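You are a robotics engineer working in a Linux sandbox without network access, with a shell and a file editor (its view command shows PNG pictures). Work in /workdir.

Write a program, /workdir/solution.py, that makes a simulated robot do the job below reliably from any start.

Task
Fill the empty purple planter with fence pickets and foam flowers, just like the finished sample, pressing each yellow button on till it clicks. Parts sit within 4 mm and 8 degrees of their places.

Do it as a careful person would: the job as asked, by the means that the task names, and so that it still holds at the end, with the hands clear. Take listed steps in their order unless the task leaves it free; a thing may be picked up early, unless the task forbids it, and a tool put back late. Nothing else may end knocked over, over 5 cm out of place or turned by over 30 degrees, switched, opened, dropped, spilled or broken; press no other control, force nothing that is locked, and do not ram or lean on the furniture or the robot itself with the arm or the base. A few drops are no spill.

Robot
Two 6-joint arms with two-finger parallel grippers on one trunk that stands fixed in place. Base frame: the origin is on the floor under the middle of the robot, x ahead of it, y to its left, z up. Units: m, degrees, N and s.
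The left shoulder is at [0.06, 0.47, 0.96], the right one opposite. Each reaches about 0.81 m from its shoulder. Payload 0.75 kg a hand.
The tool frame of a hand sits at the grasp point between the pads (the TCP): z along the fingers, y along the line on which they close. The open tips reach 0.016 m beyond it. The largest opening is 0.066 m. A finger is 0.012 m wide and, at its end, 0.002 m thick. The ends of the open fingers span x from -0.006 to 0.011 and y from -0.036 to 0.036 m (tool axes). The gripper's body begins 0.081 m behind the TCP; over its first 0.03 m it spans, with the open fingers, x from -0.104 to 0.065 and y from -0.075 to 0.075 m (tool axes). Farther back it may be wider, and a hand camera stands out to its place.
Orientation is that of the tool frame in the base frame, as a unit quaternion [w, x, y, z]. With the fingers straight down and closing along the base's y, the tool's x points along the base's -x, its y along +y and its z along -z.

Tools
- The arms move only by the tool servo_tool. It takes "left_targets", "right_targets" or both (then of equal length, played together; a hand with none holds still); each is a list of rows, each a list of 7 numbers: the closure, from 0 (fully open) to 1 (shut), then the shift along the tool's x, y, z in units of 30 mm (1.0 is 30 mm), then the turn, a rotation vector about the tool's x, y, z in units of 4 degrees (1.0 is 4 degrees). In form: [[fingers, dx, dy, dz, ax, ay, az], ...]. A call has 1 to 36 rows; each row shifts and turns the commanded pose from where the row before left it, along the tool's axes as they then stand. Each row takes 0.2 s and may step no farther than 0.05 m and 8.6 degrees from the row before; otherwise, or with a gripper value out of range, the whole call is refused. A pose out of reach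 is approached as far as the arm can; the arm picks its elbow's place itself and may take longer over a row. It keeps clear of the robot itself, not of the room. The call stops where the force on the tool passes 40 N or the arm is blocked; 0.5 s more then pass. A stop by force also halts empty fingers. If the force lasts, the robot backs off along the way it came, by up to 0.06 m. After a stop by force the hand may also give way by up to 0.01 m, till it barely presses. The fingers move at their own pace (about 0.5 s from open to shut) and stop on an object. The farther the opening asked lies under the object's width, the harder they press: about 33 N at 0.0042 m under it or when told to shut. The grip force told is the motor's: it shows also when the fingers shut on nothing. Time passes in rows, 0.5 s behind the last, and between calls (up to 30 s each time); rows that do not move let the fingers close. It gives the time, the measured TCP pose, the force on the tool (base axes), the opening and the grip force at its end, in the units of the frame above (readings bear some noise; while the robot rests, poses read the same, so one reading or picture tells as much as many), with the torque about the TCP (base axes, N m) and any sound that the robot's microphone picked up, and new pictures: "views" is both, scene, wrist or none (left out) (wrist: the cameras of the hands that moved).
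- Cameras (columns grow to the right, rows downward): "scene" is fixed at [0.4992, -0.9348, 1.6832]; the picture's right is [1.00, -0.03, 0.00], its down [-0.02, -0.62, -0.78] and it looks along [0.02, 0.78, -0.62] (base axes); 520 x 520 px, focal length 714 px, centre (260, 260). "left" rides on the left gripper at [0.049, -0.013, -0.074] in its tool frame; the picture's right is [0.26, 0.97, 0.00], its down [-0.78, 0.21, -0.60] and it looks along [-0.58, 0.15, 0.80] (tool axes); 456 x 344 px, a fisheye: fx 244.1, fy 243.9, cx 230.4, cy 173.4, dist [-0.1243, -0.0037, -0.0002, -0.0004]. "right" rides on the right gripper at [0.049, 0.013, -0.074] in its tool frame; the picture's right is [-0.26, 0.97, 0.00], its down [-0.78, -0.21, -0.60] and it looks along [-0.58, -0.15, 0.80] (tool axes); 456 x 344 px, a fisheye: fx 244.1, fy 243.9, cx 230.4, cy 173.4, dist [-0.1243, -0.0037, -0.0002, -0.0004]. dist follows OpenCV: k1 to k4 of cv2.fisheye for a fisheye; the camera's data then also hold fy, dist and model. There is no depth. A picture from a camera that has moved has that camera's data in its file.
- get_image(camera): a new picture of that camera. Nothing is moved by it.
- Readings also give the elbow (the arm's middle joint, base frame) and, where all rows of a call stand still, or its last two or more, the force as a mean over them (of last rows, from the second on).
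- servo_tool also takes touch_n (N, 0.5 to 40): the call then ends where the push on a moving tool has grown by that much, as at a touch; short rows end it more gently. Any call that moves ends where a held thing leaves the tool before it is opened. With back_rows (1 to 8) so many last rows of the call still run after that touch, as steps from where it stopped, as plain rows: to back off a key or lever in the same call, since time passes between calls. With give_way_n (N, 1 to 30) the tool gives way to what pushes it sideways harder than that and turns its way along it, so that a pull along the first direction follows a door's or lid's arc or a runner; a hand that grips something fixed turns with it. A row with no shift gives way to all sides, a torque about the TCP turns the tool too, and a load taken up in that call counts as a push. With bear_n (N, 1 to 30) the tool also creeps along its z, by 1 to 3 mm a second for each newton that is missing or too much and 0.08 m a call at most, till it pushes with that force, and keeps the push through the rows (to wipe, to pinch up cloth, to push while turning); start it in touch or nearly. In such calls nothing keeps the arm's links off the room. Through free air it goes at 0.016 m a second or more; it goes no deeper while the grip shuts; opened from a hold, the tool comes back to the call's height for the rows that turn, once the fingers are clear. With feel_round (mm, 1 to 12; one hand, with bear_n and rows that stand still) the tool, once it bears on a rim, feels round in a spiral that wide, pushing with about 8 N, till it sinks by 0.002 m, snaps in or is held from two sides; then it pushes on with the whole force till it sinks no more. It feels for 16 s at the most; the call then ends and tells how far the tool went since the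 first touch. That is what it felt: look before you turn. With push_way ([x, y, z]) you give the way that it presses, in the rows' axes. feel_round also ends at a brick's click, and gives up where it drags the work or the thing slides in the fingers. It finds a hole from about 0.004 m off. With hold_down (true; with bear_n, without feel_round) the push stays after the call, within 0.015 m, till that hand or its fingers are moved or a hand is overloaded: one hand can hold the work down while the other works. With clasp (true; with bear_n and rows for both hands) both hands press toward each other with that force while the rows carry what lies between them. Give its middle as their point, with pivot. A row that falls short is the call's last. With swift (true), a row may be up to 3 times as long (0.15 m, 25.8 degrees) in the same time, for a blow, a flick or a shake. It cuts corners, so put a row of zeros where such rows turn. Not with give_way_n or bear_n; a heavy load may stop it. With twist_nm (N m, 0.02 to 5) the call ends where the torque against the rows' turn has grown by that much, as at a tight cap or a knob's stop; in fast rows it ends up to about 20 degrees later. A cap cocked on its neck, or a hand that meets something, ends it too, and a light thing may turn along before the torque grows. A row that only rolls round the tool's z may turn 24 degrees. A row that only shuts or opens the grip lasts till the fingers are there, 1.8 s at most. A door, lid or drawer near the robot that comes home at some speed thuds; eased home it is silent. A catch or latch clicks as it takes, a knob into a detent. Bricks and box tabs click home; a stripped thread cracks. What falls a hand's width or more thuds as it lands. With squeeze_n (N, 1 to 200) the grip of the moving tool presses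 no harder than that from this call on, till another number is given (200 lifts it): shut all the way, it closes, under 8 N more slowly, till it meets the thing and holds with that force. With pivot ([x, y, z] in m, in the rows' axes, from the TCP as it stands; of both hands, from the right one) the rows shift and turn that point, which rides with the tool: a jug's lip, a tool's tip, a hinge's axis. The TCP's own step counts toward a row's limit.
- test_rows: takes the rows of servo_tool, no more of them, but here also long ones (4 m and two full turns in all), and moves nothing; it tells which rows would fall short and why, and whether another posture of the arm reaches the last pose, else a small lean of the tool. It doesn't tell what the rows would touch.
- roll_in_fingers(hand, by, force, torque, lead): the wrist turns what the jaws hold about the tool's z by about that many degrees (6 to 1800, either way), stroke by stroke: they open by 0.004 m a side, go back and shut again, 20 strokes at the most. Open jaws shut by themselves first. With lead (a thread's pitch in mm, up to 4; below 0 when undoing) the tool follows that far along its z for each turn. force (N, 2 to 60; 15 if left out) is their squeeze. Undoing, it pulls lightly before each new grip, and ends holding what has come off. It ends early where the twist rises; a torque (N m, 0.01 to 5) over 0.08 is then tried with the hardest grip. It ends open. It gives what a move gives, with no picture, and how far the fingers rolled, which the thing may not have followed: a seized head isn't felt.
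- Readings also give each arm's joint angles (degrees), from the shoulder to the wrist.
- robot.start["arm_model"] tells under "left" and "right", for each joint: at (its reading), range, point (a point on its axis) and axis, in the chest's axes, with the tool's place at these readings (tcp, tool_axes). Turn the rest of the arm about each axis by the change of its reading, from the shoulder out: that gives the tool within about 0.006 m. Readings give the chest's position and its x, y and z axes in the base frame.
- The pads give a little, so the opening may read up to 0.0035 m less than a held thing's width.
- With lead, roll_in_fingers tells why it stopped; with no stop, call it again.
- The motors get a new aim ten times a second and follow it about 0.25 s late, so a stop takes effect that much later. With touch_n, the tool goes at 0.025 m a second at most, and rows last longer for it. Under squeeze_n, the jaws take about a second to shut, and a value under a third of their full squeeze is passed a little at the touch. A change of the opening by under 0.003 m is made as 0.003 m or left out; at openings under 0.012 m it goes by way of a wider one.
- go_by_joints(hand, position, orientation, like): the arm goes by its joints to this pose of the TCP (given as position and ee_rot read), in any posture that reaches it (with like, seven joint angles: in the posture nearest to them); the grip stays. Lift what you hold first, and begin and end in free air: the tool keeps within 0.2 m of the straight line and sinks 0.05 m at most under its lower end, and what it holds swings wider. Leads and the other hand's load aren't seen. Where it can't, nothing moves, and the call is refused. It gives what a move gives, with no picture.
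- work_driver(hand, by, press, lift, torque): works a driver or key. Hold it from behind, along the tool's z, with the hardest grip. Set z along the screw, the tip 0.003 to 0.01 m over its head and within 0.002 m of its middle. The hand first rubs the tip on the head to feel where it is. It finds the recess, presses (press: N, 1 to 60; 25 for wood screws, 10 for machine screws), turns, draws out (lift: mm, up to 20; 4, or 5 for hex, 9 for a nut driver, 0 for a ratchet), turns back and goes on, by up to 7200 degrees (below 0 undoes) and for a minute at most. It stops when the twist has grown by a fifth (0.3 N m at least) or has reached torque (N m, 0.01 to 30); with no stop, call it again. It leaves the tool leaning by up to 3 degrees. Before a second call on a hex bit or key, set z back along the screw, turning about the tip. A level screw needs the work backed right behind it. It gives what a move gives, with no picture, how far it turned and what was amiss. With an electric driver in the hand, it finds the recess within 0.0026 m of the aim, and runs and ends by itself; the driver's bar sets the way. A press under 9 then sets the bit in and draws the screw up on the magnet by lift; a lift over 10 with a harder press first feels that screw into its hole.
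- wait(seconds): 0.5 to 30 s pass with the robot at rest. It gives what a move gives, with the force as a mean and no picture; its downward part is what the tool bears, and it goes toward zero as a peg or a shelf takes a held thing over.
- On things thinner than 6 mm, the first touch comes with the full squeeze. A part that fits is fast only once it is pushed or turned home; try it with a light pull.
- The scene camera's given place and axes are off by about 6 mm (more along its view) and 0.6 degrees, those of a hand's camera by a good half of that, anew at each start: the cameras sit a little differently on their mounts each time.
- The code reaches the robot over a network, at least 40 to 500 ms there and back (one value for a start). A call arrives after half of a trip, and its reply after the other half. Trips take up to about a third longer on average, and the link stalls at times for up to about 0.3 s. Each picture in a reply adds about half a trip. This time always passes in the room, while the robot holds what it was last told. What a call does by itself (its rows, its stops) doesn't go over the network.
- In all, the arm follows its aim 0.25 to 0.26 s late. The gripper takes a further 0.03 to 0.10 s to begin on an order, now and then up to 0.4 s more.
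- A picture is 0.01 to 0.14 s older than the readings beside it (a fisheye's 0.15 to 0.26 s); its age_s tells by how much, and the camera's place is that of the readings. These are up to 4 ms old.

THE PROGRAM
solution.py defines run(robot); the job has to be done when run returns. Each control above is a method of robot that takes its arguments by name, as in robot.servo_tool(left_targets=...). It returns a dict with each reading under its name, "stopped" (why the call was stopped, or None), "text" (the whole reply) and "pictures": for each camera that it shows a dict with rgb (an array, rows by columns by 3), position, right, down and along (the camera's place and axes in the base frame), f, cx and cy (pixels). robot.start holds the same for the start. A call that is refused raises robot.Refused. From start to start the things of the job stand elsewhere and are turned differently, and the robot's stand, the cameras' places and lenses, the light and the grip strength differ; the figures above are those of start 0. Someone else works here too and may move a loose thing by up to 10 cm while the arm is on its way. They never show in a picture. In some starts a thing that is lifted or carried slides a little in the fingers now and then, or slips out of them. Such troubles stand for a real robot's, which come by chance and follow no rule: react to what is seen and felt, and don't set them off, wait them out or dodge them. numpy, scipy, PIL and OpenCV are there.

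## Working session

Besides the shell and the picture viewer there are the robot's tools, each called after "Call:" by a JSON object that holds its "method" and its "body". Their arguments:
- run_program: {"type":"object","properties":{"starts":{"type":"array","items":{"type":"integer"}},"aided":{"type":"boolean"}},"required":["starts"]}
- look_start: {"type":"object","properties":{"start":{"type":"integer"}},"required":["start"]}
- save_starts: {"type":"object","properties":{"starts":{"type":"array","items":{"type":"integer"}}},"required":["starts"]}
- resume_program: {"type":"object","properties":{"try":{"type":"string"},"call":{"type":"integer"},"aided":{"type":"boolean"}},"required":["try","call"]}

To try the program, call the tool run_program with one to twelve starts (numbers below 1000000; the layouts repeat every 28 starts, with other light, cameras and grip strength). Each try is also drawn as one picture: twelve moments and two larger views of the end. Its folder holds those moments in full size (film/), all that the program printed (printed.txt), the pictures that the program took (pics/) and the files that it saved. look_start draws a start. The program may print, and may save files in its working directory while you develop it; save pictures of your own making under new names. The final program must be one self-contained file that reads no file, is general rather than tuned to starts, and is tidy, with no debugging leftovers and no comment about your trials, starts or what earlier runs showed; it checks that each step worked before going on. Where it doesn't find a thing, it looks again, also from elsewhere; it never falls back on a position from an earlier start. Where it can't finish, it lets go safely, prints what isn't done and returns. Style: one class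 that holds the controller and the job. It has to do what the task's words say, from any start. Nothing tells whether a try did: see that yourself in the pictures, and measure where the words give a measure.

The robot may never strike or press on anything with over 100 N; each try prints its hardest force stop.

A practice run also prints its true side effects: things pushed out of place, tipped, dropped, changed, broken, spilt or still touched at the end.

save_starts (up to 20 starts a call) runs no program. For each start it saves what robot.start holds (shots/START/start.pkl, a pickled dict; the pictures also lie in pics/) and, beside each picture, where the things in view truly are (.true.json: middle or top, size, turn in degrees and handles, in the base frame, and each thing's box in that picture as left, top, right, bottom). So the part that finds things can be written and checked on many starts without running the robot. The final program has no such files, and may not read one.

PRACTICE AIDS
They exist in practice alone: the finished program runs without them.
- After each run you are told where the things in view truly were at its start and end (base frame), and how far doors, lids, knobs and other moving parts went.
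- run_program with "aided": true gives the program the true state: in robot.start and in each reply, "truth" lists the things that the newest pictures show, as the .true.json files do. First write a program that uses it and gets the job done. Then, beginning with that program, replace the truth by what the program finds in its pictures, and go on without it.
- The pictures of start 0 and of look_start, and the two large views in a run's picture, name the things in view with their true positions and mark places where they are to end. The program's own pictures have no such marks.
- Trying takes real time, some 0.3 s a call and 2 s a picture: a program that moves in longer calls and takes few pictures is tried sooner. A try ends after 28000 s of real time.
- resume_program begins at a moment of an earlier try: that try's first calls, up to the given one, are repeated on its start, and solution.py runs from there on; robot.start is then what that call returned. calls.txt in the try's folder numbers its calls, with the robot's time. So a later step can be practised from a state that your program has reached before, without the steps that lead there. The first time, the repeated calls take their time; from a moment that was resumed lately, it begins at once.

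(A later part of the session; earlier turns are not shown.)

```bash
cd /workdir && cat src/10_class.py src/20_motion.py | head -300
```

```text
class Setback(Exception):
    """A step didn't work; the job goes on from what is seen then."""


class PlanterJob:
    """The controller and the job."""

    # Where the estimated quantities sit in the state vector.
    OFFSETS = {"left": slice(0, 6), "right": slice(6, 12)}
    PLAY = {"left": slice(12, 18), "right": slice(18, 24)}
    MOUNT = {"left": slice(24, 30), "right": slice(30, 36), "scene": slice(36, 42)}
    PLACE = {"planter": slice(42, 45), "holder": slice(45, 48), "sample": slice(48, 51)}
    PLAY_SPREAD = np.array([0.04, 0.06, 0.06, 0.12, 0.12, 0.12]) * DEG

    def __init__(self, robot):
        self.robot = robot
        self.state = np.zeros(51)
        self.cov = np.diag(np.r_[np.full(12, 2 * DEG), self.PLAY_SPREAD, self.PLAY_SPREAD,
                                 [4.0] * 3, [0.35 * DEG] * 3, [4.0] * 3, [0.35 * DEG] * 3,
                                 [8.0] * 3, [0.7 * DEG] * 3, [60, 60, 1] * 3] ** 2)
        self.racks, self.arms, self.parts, self.goals, self.ghosts = {}, {}, [], [], []
        self.gains = {camera: np.ones(3, np.float32) for camera in self.MOUNT}
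        self.area, self.clicks = None, 0
        self.log = []  #DBG
        self.clock = 0  #DBG
        for hand in HANDS:
            pose = self.read_pose(robot.start, hand)
            mount = invert(pose) @ self.given_pose(robot.start["pictures"][hand])
            self.arms[hand] = Record(joints=None, command=pose, mount=mount, closure=0.0, held=None, grasp=None, sighted=False,
                                     bias=np.zeros(6), middle=np.zeros(6), sense=np.zeros(6), parked=False, adrift=False)
        self.absorb_readings(robot.start)

    def say(self, *words):  #DBG
        with open("dbg.txt", "a") as out:  #DBG
            print("%.0f" % self.clock, *[np.round(w, 2) if isinstance(w, (np.ndarray, float)) else w for w in words], file=out)  #DBG

    # ------------------------------------------------------------ readings

    @staticmethod
    def read_pose(reply, hand):
        rotation = Rotation.from_quat(np.roll(reply[hand + "_ee_rot"], -1)).as_matrix()
        return frame(rotation, np.array(reply[hand + "_position"]) * 1000)

    @staticmethod
    def given_pose(picture):
        left, _, right = np.linalg.svd(np.array([picture["right"], picture["down"], picture["along"]], float).T)
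        return frame(left @ right, np.array(picture["position"]) * 1000)

    def absorb_readings(self, reply):
        """Takes over a reply's readings; the play of a joint that has moved is unknown again."""
        self.clock = reply["t"]  #DBG
        for hand, arm in self.arms.items():
            joints = np.delete(reply[hand + "_joint angles"], 2) * DEG * JOINT_SIGNS[hand]
            pose = tool_pose(hand, joints)
            weights = np.r_[[10.0] * 3, [1e3] * 3]
            system = np.vstack([arm_jacobian(hand, joints, pose[:3, 3]) * weights[:, None], np.eye(6) * 2e3])
            misfit = np.r_[twist_between(pose, self.read_pose(reply, hand)) * weights, np.zeros(6)]
            joints = joints + np.linalg.lstsq(system, misfit, rcond=None)[0]
            if arm.joints is not None:
                play, kept = self.PLAY[hand], np.exp(-abs(joints - arm.joints) / (3 * DEG))
                self.state[play] *= kept
                self.cov[play] *= kept[:, None]
                self.cov[:, play] *= kept
                self.cov[play, play] += np.diag((1 - kept ** 2) * self.PLAY_SPREAD ** 2)
            arm.joints, arm.opening = joints, reply[hand + "_opening"] * 1000
            arm.force = np.array(reply.get(hand + "_mean force", reply[hand + "_force"]))

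    def joint_errors(self, hand):
        return self.state[self.OFFSETS[hand]] + self.state[self.PLAY[hand]]

    def true_joints(self, hand):
        return self.arms[hand].joints + self.joint_errors(hand)

    def tool(self, hand):
        return tool_pose(hand, self.true_joints(hand))

    def pose_of(self, thing):
        """A rack's or part's pose in the base frame; a part rides with its hand, rack or stem."""
        if thing.kind in RACKS:
            x, y, yaw = self.state[thing.place]
            return flat_pose(x, y, TABLE + RACKS[thing.kind].size[2], yaw)
        return self.carrier_pose(thing.carrier) @ thing.pose

    def carrier_pose(self, carrier):
        return np.eye(4) if carrier is None else self.tool(carrier) if carrier in HANDS else self.pose_of(carrier)

    def set_pose(self, part, pose, carrier):
        part.carrier, part.pose = carrier, invert(self.carrier_pose(carrier)) @ pose

    # ------------------------------------------------------------ calibration

    def make_view(self, camera, picture):
        view = Record(camera=camera, rgb=picture["rgb"] * self.gains[camera], maps={}, tracked={},
                      gains=self.gains[camera], given=self.given_pose(picture),
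                      focal=np.array([picture["f"], picture.get("fy", picture["f"])]),
                      centre=np.array([picture["cx"], picture["cy"]]),
                      dist=picture["dist"] if picture.get("model") == "fisheye" else None)
        if camera in HANDS:
            view.joints, view.opening = self.arms[camera].joints, self.arms[camera].opening
        self.place_camera(view)
        return view

    def place_camera(self, view):
        correction = self.state[self.MOUNT[view.camera]]
        if view.camera in HANDS:
            view.tool = tool_pose(view.camera, view.joints + self.joint_errors(view.camera))
            view.pose = view.tool @ nudged(self.arms[view.camera].mount, correction)
            view.fingers = silhouettes(view, [apply(view.tool, piece) for piece in finger_pieces(view.opening)])
        else:
            view.tool, view.pose, view.fingers = np.eye(4), nudged(view.given, correction), []

    def balance(self, view):
        """Takes the colour cast out of a camera's pictures, judging by the planter's top."""
        pixels = project(view, apply(self.pose_of(self.racks["planter"]), grid(80, 28, 0, step=4)))
        colours = sample(view.rgb, pixels)
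        colours = colours[in_picture(view, pixels) & (likeness(colours, "lavender") > 0.5) & (colours.max(1) < 250)]
        if len(colours) > 60:
            change = np.median(colours[:, 0] / colours[:, 2] / PLANTER_WARMTH) ** np.float32([-0.4, 0, 0.4])
            view.gains = self.gains[view.camera] = view.gains * change
            view.rgb, view.maps = view.rgb * change, {}

    def sensitivity(self, view, rack):
        """A rack's pose (or with None the fingers') and how it seems to move with the state."""
        pose = view.tool if rack is None else self.pose_of(rack)
        axes, lever = view.tool[:3, :3], pose[:3, 3] - view.pose[:3, 3]
        jacobian = np.zeros((6, len(self.state)))
        jacobian[:, self.MOUNT[view.camera]] = -np.block([[axes, np.cross(axes.T, lever).T], [0 * axes, axes]])
        if rack is not None:
            jacobian[:, rack.place] = np.eye(6)[:, [0, 1, 5]]
            if view.camera in HANDS:
                joints = view.joints + self.joint_errors(view.camera)
                moves = -arm_jacobian(view.camera, joints, pose[:3, 3])
                jacobian[:, self.OFFSETS[view.camera]] = jacobian[:, self.PLAY[view.camera]] = moves
        return pose, jacobian

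    def learn(self, view, rack, fit, prior):
        """An iterated Kalman update by a fitted pose; False if that contradicts what is known."""
        seen, axes, before = invert(view.pose) @ fit.pose, view.pose[:3, :3], self.state.copy()
        noise = np.linalg.inv(fit.information + np.linalg.inv(prior) / 4) + spread(0.15, 0.08)
        distance = np.linalg.norm(seen[:3, 3])
        noise[:3, :3] += np.outer(axes @ seen[:3, 3], axes @ seen[:3, 3]) * (0.0015 + 6e-6 * distance) ** 2
        for _ in range(4):
            pose, jacobian = self.sensitivity(view, rack)
            surprise = twist_between(pose, view.pose @ seen) + jacobian @ (self.state - before)
            inverse = np.linalg.inv(jacobian @ self.cov @ jacobian.T + noise)
            gain = self.cov @ jacobian.T @ inverse
            self.state = before + gain @ surprise
            self.place_camera(view)
        fit.chi, fit.surprise = surprise @ inverse @ surprise, surprise  #DBG
        if surprise @ inverse @ surprise > 45:
            self.state = before
            self.place_camera(view)
            return False
        self.cov -= gain @ jacobian @ self.cov
        self.cov = (self.cov + self.cov.T) / 2
        return True

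    def loosen(self, rack, shift, turn):
        """Allows for a rack having moved by about that many millimetres and degrees."""
        self.cov[rack.place, rack.place] += np.diag([shift, shift, turn * DEG]) ** 2

    def expectation(self, view, rack):
        """A rack's expected pose and a generous covariance for fitting it."""
        pose, jacobian = self.sensitivity(view, rack)
        return pose, 4 * jacobian @ self.cov @ jacobian.T + spread(2, 1)

    def calibrate_mount(self, view):
        """Finds where a hand's camera truly sits from the fingers in its picture.

        How dark they look varies, so they are fitted at several exposures, of which two have to agree."""
        pose, prior = self.expectation(view, None)
        fits = []
        for gain in np.float32([0.7, 0.5, 1]):
            dimmed, start = Record(**{**vars(view), "rgb": gain * view.rgb, "maps": {}}), pose
            for shifts in (grid(12, 12, 14, step=2), grid(2, 2, 2, step=1)):
                start = best_shift(dimmed, "fingers", start, shifts @ pose[:3, :3].T).pose
            fits.append(fit_edges(dimmed, "fingers", start, prior, expected=pose))
        best, *others = sorted(fits, key=lambda fit: -fit.share)
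        self.say("  fingers", view.camera, *["%.2f %s" % (f.share, np.round(apply(invert(pose), f.pose[:3, 3]), 1)) for f in fits])  #DBG
        if best.share > 0.8 and any(np.linalg.norm(fit.pose[:3, 3] - best.pose[:3, 3]) < 1.2 for fit in others):
            self.learn(view, None, best, prior)

    def screens(self, view, *left_out, racks=False):
        """The outlines of the things that may hide something else in a view."""
        things = [part for part in self.parts if part.pose is not None] + racks * list(self.racks.values())
        pieces = []
        for thing in things:
            if not any(thing is other for other in left_out):
                pose = self.pose_of(thing)
                pieces += [apply(pose, piece) for piece in pieces_of(thing.kind, getattr(thing, "sunk", 0))]
        pieces = [piece for piece in pieces if in_picture(view, project(view, piece), -30).any()]
        return silhouettes(view, pieces) + view.fingers

    def track(self, view, rack):
        """Refines the calibration and a rack's place; None if the view shows too little of the rack."""
        pose, prior = self.expectation(view, rack)
        corners = apply(pose, pieces_of(rack.kind)[0])
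        ray = pose[:3, 3] - view.pose[:3, 3]
        if in_picture(view, project(view, corners)).mean() < 0.2 or -unit(ray)[2] < 0.38:
            return None
        if np.trace(prior[:3, :3]) > 22 ** 2:
            return False
        fit = fit_edges(view, rack.kind, pose, prior, self.screens(view), reaches=(7, 4, 3, 2))
        self.last_fit = fit  #DBG
        if fit.count < 40:
            return None
        if fit.share < (0.7 if self.goals or rack.name == "planter" else 0.58):  # unknown things hide edges
            return False
        if self.learn(view, rack, fit, prior):
            return True
        self.loosen(rack, 4, 2)
        return self.learn(view, rack, fit, prior)

    def rack_candidates(self, view, rack, near=None):
        """Fits a rack to each likely patch of its colour that is no other rack, the best fit first."""
        kind, prior = rack.kind, spread((20, 20, 20 if view.camera in HANDS else 8), (3, 3, 15))
        screens = self.screens(view, rack, *[part for part in self.parts if part.carrier not in HANDS], racks=True)
        fits = []
        for x, y, yaw, _ in islice(sightings([view], [screens], kind, 0.25), 4):
            if near is not None and np.linalg.norm(near[:2] - (x, y)) > 170:
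                continue
            flips = []
            for flip in (0, np.pi):
                tries = [best_shift(view, kind, flat_pose(x, y, TABLE + RACKS[kind].size[2], turn),
                                    grid(28, 20, 0, step=4) @ about(2, turn).T, screens)
                         for turn in yaw + flip + np.arange(-12, 13, 4) * DEG]
                start = max(tries, key=lambda found: found.score).pose
                flips.append(fit_edges(view, kind, start, prior, screens, reaches=(7, 5, 3, 2, 2)))
            fits.append(max(flips, key=lambda fit: fit.share))
            fits[-1].prior = prior
        for other in self.racks.values():
            if other is not rack:
                fits = [fit for fit in fits if gaps_to_rack(apply(fit.pose, grid(75, 25, 0, step=25) - 20 * UP),
                                                            other.kind, self.pose_of(other)).min() > 0]
        return sorted((fit for fit in fits if fit.count >= 50), key=lambda fit: -fit.share)

    def adopt(self, view, rack, fit):
        """Takes a fit for a rack, wherever that was believed to be."""
        state, cov = self.state.copy(), self.cov.copy()
        self.state[rack.place] = *fit.pose[:2, 3], yaw_of(fit.pose)
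        self.cov[rack.place] = self.cov[:, rack.place] = 0
        self.loosen(rack, 60, 30)
        if self.learn(view, rack, fit, fit.prior):
            return True
        self.state, self.cov = state, cov
        self.place_camera(view)
        return False

    def refind(self, view, rack):
        """Looks for a rack around the place where it was expected."""
        pose = self.pose_of(rack)
        fits = [fit for fit in self.rack_candidates(view, rack, pose[:3, 3])
                if np.linalg.norm(fit.pose[:2, 3] - pose[:2, 3]) < 150 and fit.pose[:2, 0] @ pose[:2, 0] > 0.3]
        for fit in fits[:1]:
            if fit.share > 0.85 and self.learn(view, rack, fit, fit.prior):
                return True
            state = self.state.copy()
            self.state[rack.place] = *fit.pose[:2, 3], yaw_of(fit.pose)
            screens = self.screens(view)
            self.state = state
            again = fit_edges(view, rack.kind, fit.pose, fit.prior, screens, reaches=(3, 2, 2))
            again.prior = fit.prior
            self.say("  refind", fit.share, again.share, again.count, again.pose[:3, 3] - pose[:3, 3])  #DBG
            if again.share > 0.75 and again.count >= 40:
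                return self.learn(view, rack, again, fit.prior) or self.adopt(view, rack, again)
        return False

    # ------------------------------------------------------------ motion

    def send(self, hand, commands=(), still=0, **options):
        """Plays commanded poses as rows, then rows at rest. Returns the reply."""
        arm, rows, before = self.arms[hand], [], self.arms[hand].joints
        if hasattr(self, "dropper"):  #DBG
            self.dropper(hand)  #DBG
        for pose in commands:
            pose = tool_pose(hand, np.clip(joints_for(hand, pose), *JOINT_ENDS))
            step = twist_between(np.eye(4), invert(arm.command) @ pose)
            count = int(max(np.linalg.norm(step[:3]) / 48, np.linalg.norm(step[3:]) / (8.3 * DEG))) + 1
            for share in np.arange(count) / count:
                shift = spin(step[3:] * share).T @ step[:3] / count
                rows.append([arm.closure, *shift / 30, *step[3:] / count / (4 * DEG)])
            arm.command = pose
        rows = np.array(rows + [[arm.closure] + [0] * 6] * still, float).tolist()
        for first in range(0, len(rows), 36):
            reply = self.robot.servo_tool(**{hand + "_targets": rows[first:first + 36]}, views="none", **options)
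            self.absorb_readings(reply)
            self.clicks += "snap" in reply["text"] or "click" in reply["text"]
            self.log.append(dict(reply, hand=hand, command=arm.command, sense=arm.sense.copy(), options=options, state=self.state.copy()))  #DBG
            notes = [line for line in reply["text"].split("\n") if not line.startswith(("left_", "right_", "chest", "t:", "stops so", "left joints", "right joints"))]  #DBG
            if notes:  #DBG
                self.say("   >>", *notes)  #DBG
            if "commanded pose is now the measured" in reply["text"]:
                arm.command, arm.sense, arm.adrift = self.read_pose(reply, hand), np.zeros(6), False
            elif reply["stopped"] or "out of reach" in reply["text"]:  # where the command has ended isn't told
                arm.command, arm.sense, arm.adrift = self.resting_command(hand), np.zeros(6), True
                reply = dict(reply, stopped=reply["stopped"] or "out of reach")
            if reply["stopped"]:
                if arm.held and "left the tool" in reply["stopped"]:
```

```bash
cd /workdir && cat src/10_class.py src/20_motion.py | sed -n '300,$p'; cat src/30_see.py | head -5
```

```text
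                if arm.held and "left the tool" in reply["stopped"]:
                    raise self.lose(arm.held)
                break
        # A joint that has moved trails its command by its friction, which tells the middle of its dead band.
        lead, moves = self.lead(hand), arm.joints - before
        trust = 0.75 * np.clip(abs(moves) / (0.13 * DEG) - 0.5, 0, 1) * (not reply["stopped"])
        arm.middle = arm.middle + trust * (lead - np.sign(moves) * FRICTION_LAG - arm.middle)
        arm.middle = np.clip(arm.middle, lead - FRICTION_LAG, lead + FRICTION_LAG)
        return reply

    def lead(self, hand):
        """How far the command is ahead of the joints, beyond what their load takes."""
        arm = self.arms[hand]
        return joints_for(hand, arm.command) - arm.joints - gravity_lead(hand, arm.joints)

    def resting_command(self, hand):
        """The command under which the arm stays where it is and presses on nothing."""
        arm = self.arms[hand]
        return tool_pose(hand, arm.joints + gravity_lead(hand, arm.joints) + arm.bias)

    def anchor(self, hand):
        """Makes the commanded pose a known one again; the hand has to be in free air."""
        arm = self.arms[hand]
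        pose = self.resting_command(hand)
        try:
            reply = self.robot.go_by_joints(hand=hand, position=(pose[:3, 3] / 1000).tolist(),
                                            orientation=np.roll(Rotation.from_matrix(pose[:3, :3]).as_quat(), 1).tolist(),
                                            like=np.insert(arm.joints * JOINT_SIGNS[hand] / DEG, 2, 0).tolist())
        except self.robot.Refused as refusal:
            self.say("NOTE anchor refused", refusal)  #DBG
            return
        self.say("NOTE anchored", reply["text"][:0], twist_between(pose, self.read_pose(reply, hand)) * np.r_[1, 1, 1, [1 / DEG] * 3])  #DBG
        self.absorb_readings(reply)
        arm.command, arm.adrift = pose, bool(reply["stopped"])
        arm.bias = arm.middle = arm.sense = np.zeros(6)

    def follow(self, hand, path, learn=True, **options):
        """Moves through true joint angles, leading each joint by what its friction holds it back."""
        arm, errors = self.arms[hand], self.joint_errors(hand)
        reached, moved, commands = self.true_joints(hand), np.zeros(6, bool), []
        aim = joints_for(hand, arm.command)
        for joints in path:
            going = abs(joints - reached) > 0.04 * DEG
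            arm.sense = np.where(going, np.sign(joints - reached), arm.sense)
            reached, moved = np.where(going, joints, reached), moved | going
            aim = np.where(going, joints - errors + gravity_lead(hand, joints) + arm.bias + arm.sense * FRICTION_LAG, aim)
            commands.append(tool_pose(hand, aim))
        reply = self.send(hand, commands, **options)
        if learn and not reply["stopped"]:
            bias = np.clip(self.lead(hand) - arm.sense * FRICTION_LAG, -2 * DEG, 2 * DEG)
            arm.bias = np.where(moved, arm.bias + 0.35 * (bias - arm.bias), arm.bias)
        return reply

    def straight(self, hand, start, end, step=25.0):
        """Joint angles along a straight move of the tool."""
        twist = twist_between(start, end)
        count = int(max(np.linalg.norm(twist[:3]) / step, np.linalg.norm(twist[3:]) / (6 * DEG))) + 1
        return joints_for(hand, np.array([nudged(start, twist * (row + 1) / count) for row in range(count)]))

    def reachable(self, hand, pose):
        """A tool pose, leant if need be about the foot of what the hand holds."""
        held = self.arms[hand].held
        return within_reach(hand, pose, (pose @ held.pose if held else pose)[:3, 3])

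    def glide(self, hand, goal, step=25.0, **options):
        return self.follow(hand, self.straight(hand, self.tool(hand), self.reachable(hand, goal), step), **options)

    def arc(self, hand, point):
        """How a point of the tool moves for each millimetre that the shoulder alone lifts it.

        Along this way the arm moves most truly, as the other joints can rest."""
        way = arm_jacobian(hand, self.true_joints(hand), apply(self.tool(hand), point))[:3, 1]
        return way / way[2]

    def metric(self, hand, point, slack):
        """Weighs a miss, with less weight along the shoulder's arc."""
        way = unit(self.arc(hand, point))
        return np.eye(3) - (1 - slack) * np.outer(way, way)

    def inch(self, hand, point, target, slack=1.0, **options):
        """One small shift of the command that is meant to bring a point of the tool to a target.

        A joint follows its command only once that leads it by more than its friction."""
        arm, joints, here = self.arms[hand], self.true_joints(hand), apply(self.tool(hand), point)
        lead = self.lead(hand) - arm.middle
        ahead, behind = np.maximum(FRICTION_SAMPLES - lead, 0), np.minimum(-FRICTION_SAMPLES - lead, 0)
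        aim, metric, best = joints_for(hand, arm.command), self.metric(hand, point, slack), target - here
        effects = metric @ arm_jacobian(hand, joints, here)[:3]
        for span in (14, 3.5, 0.9, 0.25):
            shifts = best + grid(5, 5, 5, step=1) * span / 5
            steps = joints_for(hand, shifted(arm.command, shifts)) - aim
            turns = steps[:, None] - np.clip(steps[:, None], behind, ahead)
            misses = metric @ (here - target) + turns.mean(1) @ effects.T
            costs = np.sum(misses ** 2, 1) + 0.6 * turns.var(1) @ np.sum(effects ** 2, 0) + 0.001 * np.sum(shifts ** 2, 1)
            index = np.argmin(costs + 30 * np.maximum(21 - (aim + steps)[:, 2] / DEG, 0))  # the elbow stays bent
            best = shifts[index]
        arm.sense = np.clip((lead + steps[index]) / FRICTION_LAG, -1, 1)
        return self.send(hand, [shifted(arm.command, best)], **options)

    def settle(self, hand, point, target, tolerance, tries, slack=0.3):
        """Inches on till a point of the tool is near its target or bears on something; returns how far off it is."""
        misses = []
        while True:
            off = apply(self.tool(hand), point) - target
            misses.append(np.linalg.norm(self.metric(hand, point, slack) @ off))
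            if len(misses) > 1 and off[2] > 0 and self.arms[hand].force[2] > 18:
                self.say("NOTE bears", off, self.arms[hand].force)  #DBG
                self.relax(hand)
                return misses[-1]
            if misses[-1] < tolerance or misses[-1] > min(misses) + 7 or len(misses) > tries:
                return misses[-1]
            self.require(self.inch(hand, point, target, slack))

    @staticmethod
    def swing(hand, start, end):
        """Joint angles along a move in which all joints turn evenly."""
        poses = tool_pose(hand, np.linspace(start, end, 9))
        twists = np.array([twist_between(*pair) for pair in zip(poses, poses[1:])])
        shift, turn = np.linalg.norm(twists.reshape(-1, 2, 3), axis=2).sum(0)
        return np.linspace(start, end, int(max(shift / 32, turn / (6.5 * DEG), abs(end - start).max() / (9 * DEG))) + 2)[1:]

    def lowest_point(self, hand, tool):
        """The lowest point of the hand and of what it holds, with the tool at that pose."""
        arm = self.arms[hand]
        points = hand_points(arm.opening)
        if arm.held:
            points = np.vstack([points, apply(arm.held.pose, np.vstack(pieces_of(arm.held.kind)))])
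        points = apply(tool, points)
        return points[np.argmin(points[:, 2])]

    def ascent(self, hand, pose):
        """Tool poses from this one straight up to the safe height, leaning where the reach ends."""
        poses, rise = [self.reachable(hand, pose)], 0.0
        while (missing := SAFE_HEIGHT - self.lowest_point(hand, poses[-1])[2]) > 1 and rise < 300:
            rise += min(missing, 12 + rise / 2, 28)
            poses.append(self.reachable(hand, shifted(pose, rise * UP)))
        return poses

    def travel(self, hand, goal):
        """Goes up to the safe height, across, and down to a tool pose."""
        arm, other = self.arms[hand], HANDS[hand == "left"]
        if not self.arms[other].parked and goal is not PARKING[hand]:
            self.travel(other, PARKING[other])
        arm.parked = False
        for _ in range(3):
            if arm.adrift:
                self.follow(hand, joints_for(hand, np.array(self.ascent(hand, self.tool(hand)))), learn=False, still=2)
                self.anchor(hand)
            up, down = (joints_for(hand, np.array(self.ascent(hand, pose))) for pose in (self.tool(hand), goal))
            across = [joints_for(hand, self.ascent(hand, tool_pose(hand, joints))[-1])
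                      for joints in self.swing(hand, up[-1], down[-1])]
            if not self.follow(hand, [*up[1:], up[-1], *across, *down[::-1]], still=2)["stopped"]:
                arm.adrift |= np.linalg.norm(self.tool(hand)[:3, 3] - tool_pose(hand, down[0])[:3, 3]) > 28
                if not arm.adrift:
                    arm.parked = goal is PARKING[hand]
                    return
                self.say("NOTE adrift", (self.true_joints(hand) - down[0]) / DEG)  #DBG
            self.check_hold(hand)
        raise Setback("the %s arm doesn't get there" % hand)

    def approach(self, hand, goal):
        """Goes to a tool pose, directly if that is nearly above or below the tool."""
        twist = twist_between(self.tool(hand), goal)
        if np.linalg.norm(twist[:2]) > 14 or np.linalg.norm(twist[3:]) > 12 * DEG:
            self.travel(hand, goal)
        else:
            self.require(self.glide(hand, goal, step=6, still=1))

    @staticmethod
    def require(reply):
        if reply["stopped"]:
            raise Setback("the arm was stopped: %s" % reply["stopped"])

    def relax(self, hand):
        """Takes the push off the tool without lifting it."""
        self.send(hand, [self.resting_command(hand)], still=1)
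        self.arms[hand].sense = np.zeros(6)

    def grip(self, hand, opening, **options):
        self.arms[hand].closure = float(np.clip(1 - opening / FULL_OPENING, 0, 1))
        return self.send(hand, still=4, **options)

    # ------------------------------------------------------------ seeing

    def picture(self, camera, needed=None):
        """A new view from a camera at rest, calibrated on the racks that it shows."""
```

```bash
cd /workdir && cat src/30_see.py
```

```text
    # ------------------------------------------------------------ seeing

    def picture(self, camera, needed=None):
        """A new view from a camera at rest, calibrated on the racks that it shows."""
        reply = self.robot.get_image(camera=camera)
        self.log.append(dict(self.log[-1] if self.log else self.robot.start, **reply))  #DBG
        view = self.make_view(camera, reply["pictures"][camera])
        self.register(view, needed)
        self.log[-1].update(view_pose=view.pose, camera=camera, state=self.state.copy(), racks=[(r.kind, self.pose_of(r), 0) for r in self.racks.values()], parts=[(p.kind, self.pose_of(p), p.sunk) for p in self.parts if p.pose is not None], fits=[])  #DBG
        return view

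    def register(self, view, needed=None):
        """Tracks the racks in a view; one that is needed or in plain sight is searched if it has gone."""
        self.place_camera(view)
        if "planter" in self.racks:
            self.balance(view)
        for name, rack in sorted(self.racks.items(), key=lambda item: (item[0] != "planter", item[1] is not needed)):
            if name in view.tracked:
                continue
            self.last_fit = None  #DBG
            found = self.track(view, rack)
            if self.last_fit is not None:  #DBG
                self.say("  track", len(self.log) - 1, view.camera, name, found, self.last_fit.share, self.last_fit.count, getattr(self.last_fit, "chi", ""), getattr(self.last_fit, "surprise", np.zeros(6)) * np.r_[1, 1, 1, [1 / DEG] * 3])  #DBG
            middle = project(view, self.pose_of(rack)[:3, 3])
            if found is False and (rack is needed or in_picture(view, middle, 30)):
                found = self.refind(view, rack)
            view.tracked[name] = found

    def look_at(self, hand, point, turn=0.0, needed=None, height=235, back=25):
        """A view of a point from well above, with the hand turned that many degrees off the arm's line."""
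        heading = np.arctan2(*(point - SHOULDERS[hand])[1::-1]) + turn * DEG
        rotation = tool_rotation(heading, 0)
        pose = frame(rotation, (*(point + back * rotation[:, 0])[:2], TABLE + height))
        self.travel(hand, self.ascent(hand, within_reach(hand, pose, point))[-1])
        return self.picture(hand, needed)

    def discover(self, name, views, searched):
        """Adds a rack from the best fit in the searched views and tracks it in all views."""
        if name in self.racks:
            return
        rack = Record(name=name, kind="holder" if name == "holder" else "planter", place=self.PLACE[name])
        found = []
        for view in searched:
            self.place_camera(view)
            for fit in self.rack_candidates(view, rack):
                if fit.share > (0.85 if name == "planter" else 0.45 if name == "sample" else 0.55):
                    if name == "planter" or (self.blooms if name == "sample" else self.sprouts)(view, fit.pose):
                        found.append((fit, view))
        found.sort(key=lambda pair: (pair[1].camera not in HANDS, -(pair[0].share - 0.4) * np.sqrt(pair[0].count)))
        self.say("discover", name, *["%s %.2f/%d (%d,%d,%d,%d)" % (v.camera, f.share, f.count, *f.pose[:3, 3], yaw_of(f.pose) / DEG) for f, v in found[:5]])  #DBG
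        for fit, view in found[:3]:
            if self.adopt(view, rack, fit):
                self.racks[name], view.tracked[name] = rack, True
                for other in views[::-1]:
                    self.register(other)
                return

    @staticmethod
    def blooms(view, pose):
        """Whether a planter at that pose has flowers."""
        shape = RACKS["planter"]
        heads = [(x, shape.hole_y, length - shape.hole_depth - 7) for x in HOLE_X for length, _ in STEMS.values()]
        pixels = project(view, apply(pose, np.array(heads)[:, None] + ring(14, 0)))
        shares = [sample(colour_map(view, colour), pixels).mean(1).max() for _, colour in BLOSSOMS.values()]
        return np.median(shares) > 0.35

    @staticmethod
    def sprouts(view, pose):
        """Whether a holder at that pose has stems."""
        shafts = apply(pose, np.array([[(x, RACKS["holder"].hole_y, z) for z in range(10, 40, 5)] for x in HOLE_X]))
        green = cv2.dilate(colour_map(view, "green"), np.ones((7, 7)))
        return np.median(sample(green, project(view, shafts)).mean(1)) > 0.5

    def evidence(self, views, kind, pose, sunk=0):
        """How much of the outline of a part at about that pose these views bear out."""
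        total = 0.0
        for view in views:
            found = best_shift(view, kind, pose, grid(3, 3, 0, step=1.5), view.fingers, sunk)
            total += (found.score - 0.25) * found.weight
        return total

    def add_part(self, kind, spot, sample=False):
        part = Record(kind=kind, carrier=spot.carrier, x=spot.x, pose=spot.pose, sunk=spot.sunk, sample=sample,
                      failures=[], searches=0, tips=0, last_seen=None)
        self.parts.append(part)
        return part

    def read_sticks(self, views, rack):
        """The kinds and spots of the pickets and stems that stand in a rack, from left to right."""
        found, sticks = {}, []
        for kinds, row, leans in ((2 * list(PICKETS), SLOT_X, (0, -4, 4)), (list(STEMS), HOLE_X, (0,))):
            for kind, x, lean in product(set(kinds), row, leans):
                spot = self.station(rack, x)
                spot.pose = turned(spot.pose, np.array([lean * DEG, 0, 0]), spot.pose[:3, 3] + spot.sunk / 2 * UP)
                score = self.evidence(views, kind, self.spot_pose(spot), spot.sunk)
                if score > found.get((kind, x), (-np.inf,))[0]:
                    found[kind, x] = score, spot
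            order = max(permutations(kinds), key=lambda order: sum(found[key][0] for key in zip(order, row)))
            sticks += [(kind, found[kind, x][1]) for kind, x in zip(order, row)]
        self.say("sticks", rack.name, *["%s%d:%d" % (k[0] + k.split()[1][0], x, v[0]) for (k, x), v in found.items()])  #DBG
        return sticks

    def read_sample(self, views):
        """Sets the goals after the sample."""
        sample = self.racks["sample"]
        flowers = {}
        for x, stem, blossom in product(HOLE_X, STEMS, BLOSSOMS):
            pose = self.spot_pose(self.station(sample, x)) @ flat_pose(0, 0, PARTS[stem][0] - PIN, 0)
            flowers[x, stem, blossom] = pose, self.evidence(views, blossom, pose)
        stems, blossoms = max(product(permutations(STEMS), permutations(BLOSSOMS)),
                              key=lambda pair: sum(flowers[key][1] for key in zip(HOLE_X, *pair)))
        self.goals = [self.goal(kind, spot.x) for kind, spot in self.read_sticks(views, sample) if kind in PICKETS]
        for x, stem, blossom in zip(HOLE_X, stems, blossoms):
            yaw = max(np.arange(-30, 30, 5) * DEG,
                      key=lambda yaw: self.evidence(views, blossom, flowers[x, stem, blossom][0] @ frame(about(2, yaw))))
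            self.say("flower", x, stem, blossom, flowers[x, stem, blossom][1], yaw / DEG, sorted(int(v[1]) for k, v in flowers.items() if k[0] == x)[-2])  #DBG
            self.goals.append(self.goal(stem, x))
            self.goals.append(self.goal(blossom, x, stem, yaw, self.goals[-1]))
            self.goals.append(self.goal("button", x, stem, 0, self.goals[-1]))
        for goal in self.goals:
            self.add_part(goal.kind, Record(**{**vars(goal), "carrier": sample}), sample=True)

    def find_on_table(self, views, kind, count, least=0.3):
        """Spots at which parts of a kind lie that are not yet accounted for, the likeliest first."""
        for view in views:
            self.place_camera(view)
        screens = [self.screens(view, racks=True) for view in views]
        spots = []
        for x, y, yaw, score in sightings(views, screens, kind, least):
            self.say("table", kind, x, y, score)  #DBG
            outside = 0 if self.area is None else -cv2.pointPolygonTest(self.area, (x, y), True)
            way = min(np.linalg.norm(shoulder[:2] - (x, y)) for shoulder in SHOULDERS.values())
            if score < least + np.clip(outside - 20, 0, 55) / 110 or way > 725:  # the clutter beyond may look alike
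                continue
            if any(ghost == kind and np.linalg.norm(place - (x, y)) < 14 for ghost, place in self.ghosts):
                continue
            yaws = np.arange(0, 60, 10) * DEG if kind in BLOSSOMS else (yaw, yaw + np.pi) if kind in STICKS else (0,)
            pose = max((lying_pose(kind, x, y, yaw) for yaw in yaws), key=lambda pose: self.evidence(views, kind, pose))
            spots.append(Record(carrier=None, x=None, pose=pose, sunk=0))
            if len(spots) == count:
                break
        return spots

    def find_propped(self, views, kind, centre):
        """Spots near a point at which a part may lie on or lean against something."""
        screens = [self.screens(view, racks=True) for view in views]
        half, spots = PARTS[kind][0] / 2, []
        known = [apply(self.pose_of(part), half * UP) for part in self.parts if part.kind == kind and part.pose is not None]
        for middle in islice(sightings_in_space(views, screens, kind, centre), 5):
            rolls = np.arange(0, 180, 30) if kind in PICKETS else np.arange(0, 60, 15) if kind in BLOSSOMS else [0]
            poses = [middle @ frame(about(0, flip) @ about(2, roll * DEG)) @ frame(origin=-half * UP)
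                     for flip in ((0, np.pi) if kind in STICKS else (0,)) for roll in rolls]
            pose = max(poses, key=lambda pose: self.evidence(views, kind, pose))
            prior = spread(5, 7, lever=pose[:3, 3] - middle[:3, 3])
            for view in 2 * views:
                fit = fit_edges(view, kind, pose, prior, self.screens(view), reaches=(4, 3, 2))
                if fit.share > 0.4:
                    pose, prior = fit.pose, np.linalg.inv(np.linalg.inv(prior) + 0.1 * fit.information)
            self.say("propped", kind, middle[:3, 3], apply(pose, half * UP), pose[:3, 2])  #DBG
            if all(np.linalg.norm(apply(pose, half * UP) - other) > 12 for other in known):
                spots.append(Record(carrier=None, x=None, pose=pose, sunk=0))
        return spots

    def tour(self, views, shift=0):
        """Adds views of the whole work area from both hands and from the fixed camera."""
        stops = {"right": ((-160, 0), (60, 20), (-40, -35)), "left": ((80, 0), (130, 40), (330, 0), (450, -30))}
        for hand in ("right", "left"):
            for y, turn in stops[hand]:
                views.append(self.look_at(hand, np.array([400.0 + shift, y + shift, TABLE + 30]), turn + shift))
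                self.calibrate_mount(views[-1])
                self.discover("planter", views, views[-1:])
        self.travel("left", PARKING["left"])
        views.append(self.picture("scene"))
        return views

    def find_rack(self, hand, rack):
        """Looks for a rack that has gone out of sight, from ever farther places."""
        middle = self.pose_of(rack)[:3, 3]
        for shift, turn in (((0, 0), 0), ((0, 0), 45), ((-60, 70), 0), ((-60, -70), 0), ((70, 0), -30)):
            if self.look_at(hand, middle + (*shift, 0), turn, rack, 265).tracked[rack.name]:
                return
        self.travel(hand, PARKING[hand])
        if not self.picture("scene", rack).tracked[rack.name]:
            raise Setback("the %s can't be seen" % rack.name)

    def search(self, part):
        """Looks for a lost part from all sides of where it was last seen, or else everywhere."""
        if part.searches % 2 == 0 and part.last_seen is not None:
            point, hand = part.last_seen * (1, 1, 0) + TABLE * UP, HANDS[int(part.last_seen[1] < 0)]
            self.grip(hand, FULL_OPENING)
            views = [self.look_at(hand, point, turn + 9 * part.searches, height=200, back=back)
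                     for turn, back in ((-85, 85), (-35, 100), (0, 0), (30, 100), (80, 85))]
            propped = self.find_propped(views, part.kind, point)
        else:
            views, propped = self.tour([], (0, 35, -35)[part.searches % 3]), []
        self.ghosts = self.ghosts if part.searches < 2 else []
        part.searches += 1
        spots = self.find_on_table(views, part.kind, 3)
        spots += [goal for goal in self.goals if goal.kind == part.kind and goal.part is None
                  and (goal.below.part if goal.below else self.is_free(goal))]
        spots += [spot for spot in self.relay_spots(part.kind) if spot.carrier is not None and self.is_free(spot)]
        found = []
        for spot, trust in [(spot, 1) for spot in spots] + [(spot, 0.75) for spot in propped]:
            trial = Record(**{**vars(spot), "kind": part.kind})
            score = sum(self.locate(view, trial) or 0 for view in views)
            ends = apply(self.pose_of(trial), np.outer((0, PARTS[part.kind][0]), UP))
            way = 0 if part.last_seen is None else np.linalg.norm((ends.mean(0) - part.last_seen)[:2])
            way += 3 * max(-cv2.pointPolygonTest(self.area, ends.mean(0)[:2].tolist(), True), 0)
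            self.say("search", part.kind, ends.mean(0), score, way)  #DBG
            if score > 9 and not any(np.linalg.norm(ends - other.ends, axis=1).max() < 7 for other in found):
                found.append(Record(merit=trust * score * np.exp(-way / 250), spot=spot, pose=self.pose_of(trial), ends=ends))
        for best in sorted(found, key=lambda candidate: -candidate.merit)[:2]:
            self.book(part, best.spot, best.pose)
            self.say("FOUND", part.kind, best.ends.mean(0), np.arccos(best.pose[2, 2]) / DEG, best.spot.x, best.merit)  #DBG
            if part.kind == "button" and best.spot.carrier is not None:  # it has only fallen onto the pin
                best.spot.part = None
            elif part.kind == "button" and best.ends.mean(0)[2] > TABLE + 16:  # how it lies is read once it is on the table
                part.pose = frame(origin=best.ends.mean(0) - 6 * UP)
            elif part.kind == "button" and not self.read_attitude(part):
                self.ghosts.append((part.kind, best.ends.mean(0)[:2]))
                part.pose = None
                continue
            part.searches = 0
            return

    def read_attitude(self, part):
        """Finds from close by whether a button stands, or lies on its side or back. False if there is none."""
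        poses, grasps, matches = button_poses(*apply(part.pose, 6 * UP)[:2]), grasps_of("button"), []
        part.pose = poses[0]
        costs = self.grasp_costs("button", part, grasps)
        hand = HANDS[np.argmin(costs.min((1, 2)))]
        costs = costs[HANDS.index(hand)]
        self.grip(hand, grasps[0].opening)
        while len(matches) < 3 and np.isfinite(costs.min()):
            option, turn = np.unravel_index(np.argmin(costs), costs.shape)
            self.travel(hand, shifted(poses[0] @ spins_of("button")[turn] @ grasps[option].pose, 30 * UP))
            view = self.picture(hand)
            matches.append([button_match(view, pose, self.screens(view, part)) for pose in poses])
            costs[:, np.arange(turn - 3, turn + 4) % costs.shape[1]] = np.inf
        if not matches:
            return False
        scores = np.mean([[match.score for match in row] for row in matches], 0)
        best = np.argmax(scores)
        part.pose = shifted(poses[best], (matches[-1][best].pose - poses[best])[:3, 3] * (1, 1, 0))
        self.say("NOTE attitude", best, scores[[0, 1, best]])  #DBG
        others = [other for other in self.parts if other.kind == "button" and other is not part and other.pose is not None]
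        return scores[best] > 0.55 and all(np.linalg.norm((self.pose_of(other) - part.pose)[:3, 3]) > 13 for other in others)

    def survey(self):
        """Finds the racks, what stands in them and what lies on the table."""
        for hand in HANDS:
            self.calibrate_mount(self.make_view(hand, self.robot.start["pictures"][hand]))
        for shift in (0, 35, -35):
            views = self.tour([], shift)
            for name in self.PLACE if "planter" in self.racks else ():
                self.discover(name, views, views)
            for name in ("sample", "holder") if len(self.racks) == 3 else ():
                middle = self.pose_of(self.racks[name])[:3, 3]
                views += [self.look_at(HANDS[int(middle[1] < 0)], middle, turn, self.racks[name]) for turn in (25, -15)]
                if name == "holder" and not any(self.sprouts(view, self.pose_of(self.racks[name])) for view in views[-2:]):
                    del self.racks[name]
            if len(self.racks) == 3:
                break
        else:
            raise Setback("the planter, the sample or the holder can't be found")
        for view in views:
            self.place_camera(view)
        self.read_sample(views)
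        for kind, spot in self.read_sticks(views, self.racks["holder"]):
            self.add_part(kind, spot)
        for kind, count in [(blossom, 1) for blossom in BLOSSOMS] + [("button", 3)]:
            spots = self.find_on_table(views, kind, count)
            for spot in spots + [Record(carrier=None, x=None, pose=None, sunk=0)] * (count - len(spots)):
                self.add_part(kind, spot)
        places = [self.pose_of(part)[:2, 3] for part in self.parts if part.pose is not None]
        self.area = cv2.convexHull(np.float32(places))
```

```bash
cd /workdir && cat src/40_plan.py src/99_run.py
```

```text
    # ------------------------------------------------------------ planning

    @staticmethod
    def station(rack, x):
        """The spot that a stick takes in a rack's hole or slot."""
        shape = RACKS[rack.kind]
        y, depth = (shape.hole_y, shape.hole_depth) if x in HOLE_X else (shape.slot_y, shape.slot_depth)
        return Record(carrier=rack, x=x, pose=frame(origin=(x, y, -depth)), sunk=depth)

    def goal(self, kind, x, stem=None, yaw=0.0, below=None):
        """The spot that a part takes in the finished planter, on top of the goal below it."""
        spot = self.station(self.racks["planter"], x)
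        spot.kind, spot.below, spot.part, spot.tries = kind, below, None, 0
        if stem:
            height = PARTS[stem][0] - PIN + (PARTS[below.kind][0] if kind == "button" else 0)
            spot.pose, spot.sunk = spot.pose @ flat_pose(0, 0, height, yaw), 0
        return spot

    def spot_pose(self, spot):
        return self.carrier_pose(spot.carrier) @ spot.pose

    def relay_spots(self, kind):
        """Where a part could be set down for the other hand or for another grasp."""
        row = SLOT_X if kind in PICKETS else HOLE_X if kind in STEMS else ()
        spots = [self.station(self.racks[name], x) for name in ("holder", "planter") for x in row]
        yaws = np.arange(8) * np.pi / 4 if kind in STICKS else [0]
        poses = [lying_pose(kind, x, y, yaw) for x, y in self.free_patches(24 if kind in STICKS else 38) for yaw in yaws]
        return spots + [Record(carrier=None, x=None, pose=pose, sunk=0) for pose in poses
                        if self.clearance(bulk_of(kind, pose)[:, :3]).min() > 12]

    def is_free(self, spot):
        return spot.carrier is None or not any(part.carrier is spot.carrier and part.x == spot.x for part in self.parts)

    def clearance(self, points):
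        """How far points near the table are from all known things and from the clutter around them."""
        margins = np.array([cv2.pointPolygonTest(self.area, point, True) for point in points[:, :2].tolist()]) + 25
        for rack in self.racks.values():
            margins = np.minimum(margins, gaps_to_rack(points, rack.kind, self.pose_of(rack)))
        for part in self.parts:
            if part.carrier is None and part.pose is not None:
                balls = bulk_of(part.kind, part.pose)
                margins = np.minimum(margins, np.min(np.linalg.norm(points[:, None] - balls[:, :3], axis=2) - balls[:, 3], 1))
        return margins

    def free_patches(self, radius):
        """Points on the table, among the things of the job, with nothing known within that radius."""
        points = grid(200, 400, 0, step=10) + (400, 50, TABLE)
        margins = self.clearance(points)
        patches = []
        for index in np.argsort(abs(points[:, 1]) + 0.5 * abs(points[:, 0] - 320) - np.minimum(margins, radius + 30)):
            if margins[index] > radius and all(np.linalg.norm(points[index, :2] - other) > 60 for other in patches):
                patches.append(points[index, :2])
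        return patches[:7]

    def obstacles(self):
        """All parts where they are and all goals as if filled; each is a list of balls."""
        things = [part for part in self.parts if part.pose is not None and part.carrier not in HANDS]
        things += [goal for goal in self.goals if goal.part is None]
        return Record(things=things, balls=[bulk_of(thing.kind, self.spot_pose(thing)) for thing in things])

    def rate_spot(self, kind, spot, obstacles, grasps, placing, spare_reach=3):
        """What each hand, grasp and spin of the part cost at a spot, and their gaps to the obstacles."""
        pose = self.spot_pose(spot)
        tools = pose @ spins_of(kind)[None] @ np.array([option.pose for option in grasps])[:, None]
        cost = []
        for hand in HANDS:
            outward = unit((pose[:3, 3] - SHOULDERS[hand]) * (1, 1, 0))
            upright, leaning = (np.maximum(*[posture_cost(joints_for(hand, shifted(tools, reach * outward + lift * UP)))
                                             for lift in (0, (spot.sunk or PIN) + 8)])
                                for reach in (spare_reach, spare_reach - 10))
            cost.append(np.minimum(upright, leaning + 14))
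        cost = np.array(cost)
        if placing and spot.sunk:  # the hand's camera has to see the stick's foot
            feet = np.array([invert(option.pose)[:3, 3] for option in grasps])
            cost[:, feet[:, 0] - 49 > 0.06 * (feet[:, 2] + 74)] = np.inf
        which = np.nonzero(np.isfinite(cost).any(0))
        tools, openings = tools[which], np.array([option.opening for option in grasps])[which[0]]
        points = np.array([apply(tool, hand_points(opening)) for tool, opening in zip(tools, openings)])
        points = points.reshape(len(tools), len(hand_points(0)), 3)
        fixed = np.where(points[:, :4, 2].min(1) < TABLE - 2.5, -np.inf, points[:, 8:, 2].min(1) - TABLE)
        for rack in self.racks.values():
            fixed = np.minimum(fixed, gaps_to_rack(points, rack.kind, self.pose_of(rack)).min(1))
        # The far side of the desk is cluttered and the robot's own frame is on the near side.
        ahead = np.where(points[..., 2] < SAFE_HEIGHT, points[..., 0], pose[0, 3])
        beyond = np.maximum(ahead.max(1) - max(490, pose[0, 3] + 25), 0) + 2 * np.maximum(215 - ahead.min(1), 0)
        cost[:, which[0], which[1]] += np.where(beyond < 100, 2 * (beyond / 25) ** 2, np.inf)
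        gaps = np.full((len(tools), len(obstacles.things)), np.inf)
        for column, (thing, balls) in enumerate(zip(obstacles.things, obstacles.balls)):
            same_flower = spot.x is not None and self.rack_of(thing) is self.rack_of(spot) and thing.x == spot.x
            near = np.linalg.norm(balls[:, :2] - pose[:2, 3], axis=1).min() < 260
            if near and len(tools) and thing is not spot and not same_flower:
                distances = gaps_to_hand(apply(invert(tools), balls[:, :3]), openings[:, None])
                gaps[:, column] = np.min(distances - balls[:, 3], 1)
        fallen = spot.carrier is None and getattr(spot, "last_seen", None) is not None  # worth brushing past other parts
        return Record(cost=cost + np.array([option.cost for option in grasps])[:, None], which=which, gaps=gaps,
                      fixed=fixed, leeway=5.0 * fallen)

    @staticmethod
    def spot_costs(rating, present, least_gap=-1.5):
        """The costs by hand, grasp and spin while those obstacles are present."""
        cost = rating.cost.copy()
        gaps = rating.gaps[:, present].min(1, initial=np.inf)
        blocked = np.minimum(gaps + rating.leeway, rating.fixed) < least_gap
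        cost[:, rating.which[0], rating.which[1]] += np.where(blocked, np.inf, crowding(np.minimum(gaps, rating.fixed)))
        return cost

    def grasp_costs(self, kind, spot, grasps, least_gap=-1.5, spare_reach=3):
        """The costs by hand, grasp and spin at a spot, as things stand."""
        obstacles = self.obstacles()
        present = np.array([not hasattr(thing, "below") for thing in obstacles.things])
        return self.spot_costs(self.rate_spot(kind, spot, obstacles, grasps, False, spare_reach), present, least_gap)

    def route(self, part, goal, present, search):
        """The cheapest way to a goal, by way of relay spots if need be: its cost and its first move."""
        def costs(spot, placing):
            key = (id(spot), part.kind, placing and bool(spot.sunk))
            if key not in search.ratings:
                search.ratings[key] = self.rate_spot(part.kind, spot, search.obstacles, grasps_of(part.kind), placing)
            return self.spot_costs(search.ratings[key], present)

        def taken(spot):
            return spot.x is not None and any(thing.carrier is spot.carrier and thing.x == spot.x and thing.kind in STICKS
                                              for thing, here in zip(search.obstacles.things, present) if here)

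        if part.kind in STICKS and taken(goal):
            return np.inf, None
        spots = [part, goal]
        for extra in ("stations", "table"):
            picks = np.array([costs(spot, False) for spot in spots])
            for side, option in part.failures:
                picks[:, side, option] += 3
            places = np.array([costs(spot, True) for spot in spots[1:]])
            moves = picks.min(3)[:, None] + places.min(3)[None]
            risks = [10 if spot.sunk or part.kind not in STICKS else 22 for spot in spots[1:]]
            legs = moves.min((2, 3)) + risks
            onward = np.r_[0, np.full(len(spots) - 2, np.inf)]
            for _ in range(3):
                onward = np.minimum(onward, (legs[1:] + onward).min(1))
            first = np.argmin(legs[0] + onward)
            total = legs[0, first] + onward[first]
            if total < 24 + 26 * (len(spots) > 2) or len(spots) > 2 and extra == "table":
                break
            if part.kind not in search.relays:
                search.relays[part.kind] = self.relay_spots(part.kind)
            spots = spots[:2] + [spot for spot in search.relays[part.kind] if not taken(spot)]
        side, option = np.unravel_index(np.argmin(moves[0, first]), moves.shape[2:])
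        turn = np.argmin(picks[0, side, option])
        return total, Record(part=part, goal=goal, spot=spots[1 + first], hand=HANDS[side], grasp=grasps_of(part.kind)[option],
                             spin=spins_of(part.kind)[turn], choice=(side, option), cost=total)

    def plan(self):
        """Orders the open goals so that the hands have room, pickets first if possible; a list of moves."""
        obstacles = self.obstacles()
        search = Record(obstacles=obstacles, ratings={}, relays={})
        column = {id(thing): index for index, thing in enumerate(obstacles.things)}
        spare = [part for part in self.spare_parts() if id(part) in column and (part.kind != "button" or is_upright(part.pose))]
        goals = [goal for goal in self.goals if goal.part is None and goal.tries < 8]
        beam = [(0.0, np.array([not hasattr(thing, "below") for thing in obstacles.things]), [])]
        while True:
            longer = {}
            for cost, present, moves in beam:
                ready = [goal for goal in goals if not present[column[id(goal)]]
                         and (goal.below is None or goal.below.part or present[column[id(goal.below)]])]
                fence_open = any(goal.kind in PICKETS for goal in ready)
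                for goal, part in product(ready, spare):
                    if part.kind != goal.kind or not present[column[id(part)]]:
                        continue
                    after = present.copy()
                    after[column[id(part)]] = False
                    step, move = self.route(part, goal, after, search)
                    after[column[id(goal)]] = True
                    total = cost + step + 4 * (fence_open and goal.kind not in PICKETS)
                    if total < longer.get(after.tobytes(), (np.inf,))[0]:
                        longer[after.tobytes()] = (total, after, moves + [move])
            if not longer:
                return min(beam, key=lambda entry: entry[0])[2]
            # Keep the cheapest way to each set of filled goals.
            filled = [column[id(goal)] for goal in goals]
            best = {entry[1][filled].tobytes(): entry for entry in sorted(longer.values(), key=lambda entry: -entry[0])}
            beam = list(best.values())

    def spare_parts(self):
        return [part for part in self.parts if not part.sample and not any(goal.part is part for goal in self.goals)]

    # ------------------------------------------------------------ the job

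    def carry_out(self, move):
        """Makes one move, and notes a setback against its goal and its grasp."""
        try:
            self.pick(move)
            self.place(move.hand, move.spot)
        except Setback as setback:
            self.say("SETBACK", setback.args[0])  #DBG
            move.goal.tries += 1
            if setback.args[1:] != (False,):
                move.part.failures.append(move.choice)

    def review(self):
        """Looks the planter over; whether all that was put into it is still there."""
        planter = self.racks["planter"]
        middle = self.pose_of(planter)[:3, 3]
        hand = HANDS[int(middle[1] < 0)]
        views = [self.look_at(hand, middle, turn, planter) for turn in (30, -30)]
        for goal in self.goals:
            if goal.part and (goal.kind in PICKETS or goal.kind in BLOSSOMS):
                if not any([self.locate(view, goal.part) for view in views]) and not self.is_there(hand, goal.part):
                    if goal.kind in PICKETS:
                        self.lose(goal.part)
                        return False
                    print("The %s can't be seen in its place." % goal.kind)
                self.say("REVIEW", goal.kind, goal.x, apply(invert(self.spot_pose(goal)) @ self.pose_of(goal.part), PARTS[goal.kind][0] / 2 * UP) - PARTS[goal.kind][0] / 2 * UP)  #DBG
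        return True

    def work(self):
        self.survey()
        setbacks = 0
        for _ in range(70):
            try:
                for hand in HANDS:
                    if self.arms[hand].held:
                        self.stow(hand)
                for part in self.spare_parts():
                    while part.pose is None and part.searches < 4:
                        self.search(part)
                fallen = [part for part in self.spare_parts() if part.kind == "button" and part.pose is not None
                          and part.carrier is None and is_propped(part.kind, part.pose) and part.tips < 8]
                if fallen:
                    self.tip_up(fallen[0])
                    continue
                moves = self.plan()
                self.say("PLAN", *["%s%s%+d:%s%d/%d%s=%.0f" % (m.part.kind[0], m.part.kind.split()[-1][:2], m.goal.x, m.hand[0].upper(), np.arccos(-m.grasp.pose[2, 2]) / DEG + .5, m.grasp.width, "" if m.spot is m.goal else ">" + (m.spot.carrier.name[0] + "%+d" % m.spot.x if m.spot.carrier else "T"), m.cost) for m in moves])  #DBG
                if moves:
                    self.carry_out(moves[0])
                elif self.review():
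                    return
            except Exception as trouble:
                traceback.print_exc()  #DBG
                print("Setback: %s." % trouble)
                setbacks += 1
                if setbacks == 8:
                    return

    def finish(self):
        """Lets go of whatever is still held, takes the hands clear and tells what isn't done."""
        for hand in sorted(HANDS, key=lambda hand: self.arms[hand].parked):
            steps = [lambda: self.set_free(hand)] * bool(self.arms[hand].held) + [lambda: self.travel(hand, PARKING[hand])]
            for step in steps:
                try:
                    step()
                except (Setback, self.robot.Refused) as trouble:
                    print("The %s hand may not be clear: %s." % (hand, trouble.args[0]))
        if not self.goals:
            print("Not done: nothing was put into the planter.")
        for goal in self.goals:
            if goal.part is None:
                print("Not done: the %s at %+d mm along the planter." % (goal.kind, goal.x))


def run(robot):
    job = PlanterJob(robot)
    try:
        job.work()
    except Exception as trouble:
        traceback.print_exc()  #DBG
        print("The job was broken off: %s." % trouble)
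    job.finish()
    job.say("cpu", time.process_time())  #DBG
    pickle.dump(job.log, open("log.pkl", "wb"))  #DBG
    pickle.dump(dict(robot.start), open("start.pkl", "wb"))  #DBG
```

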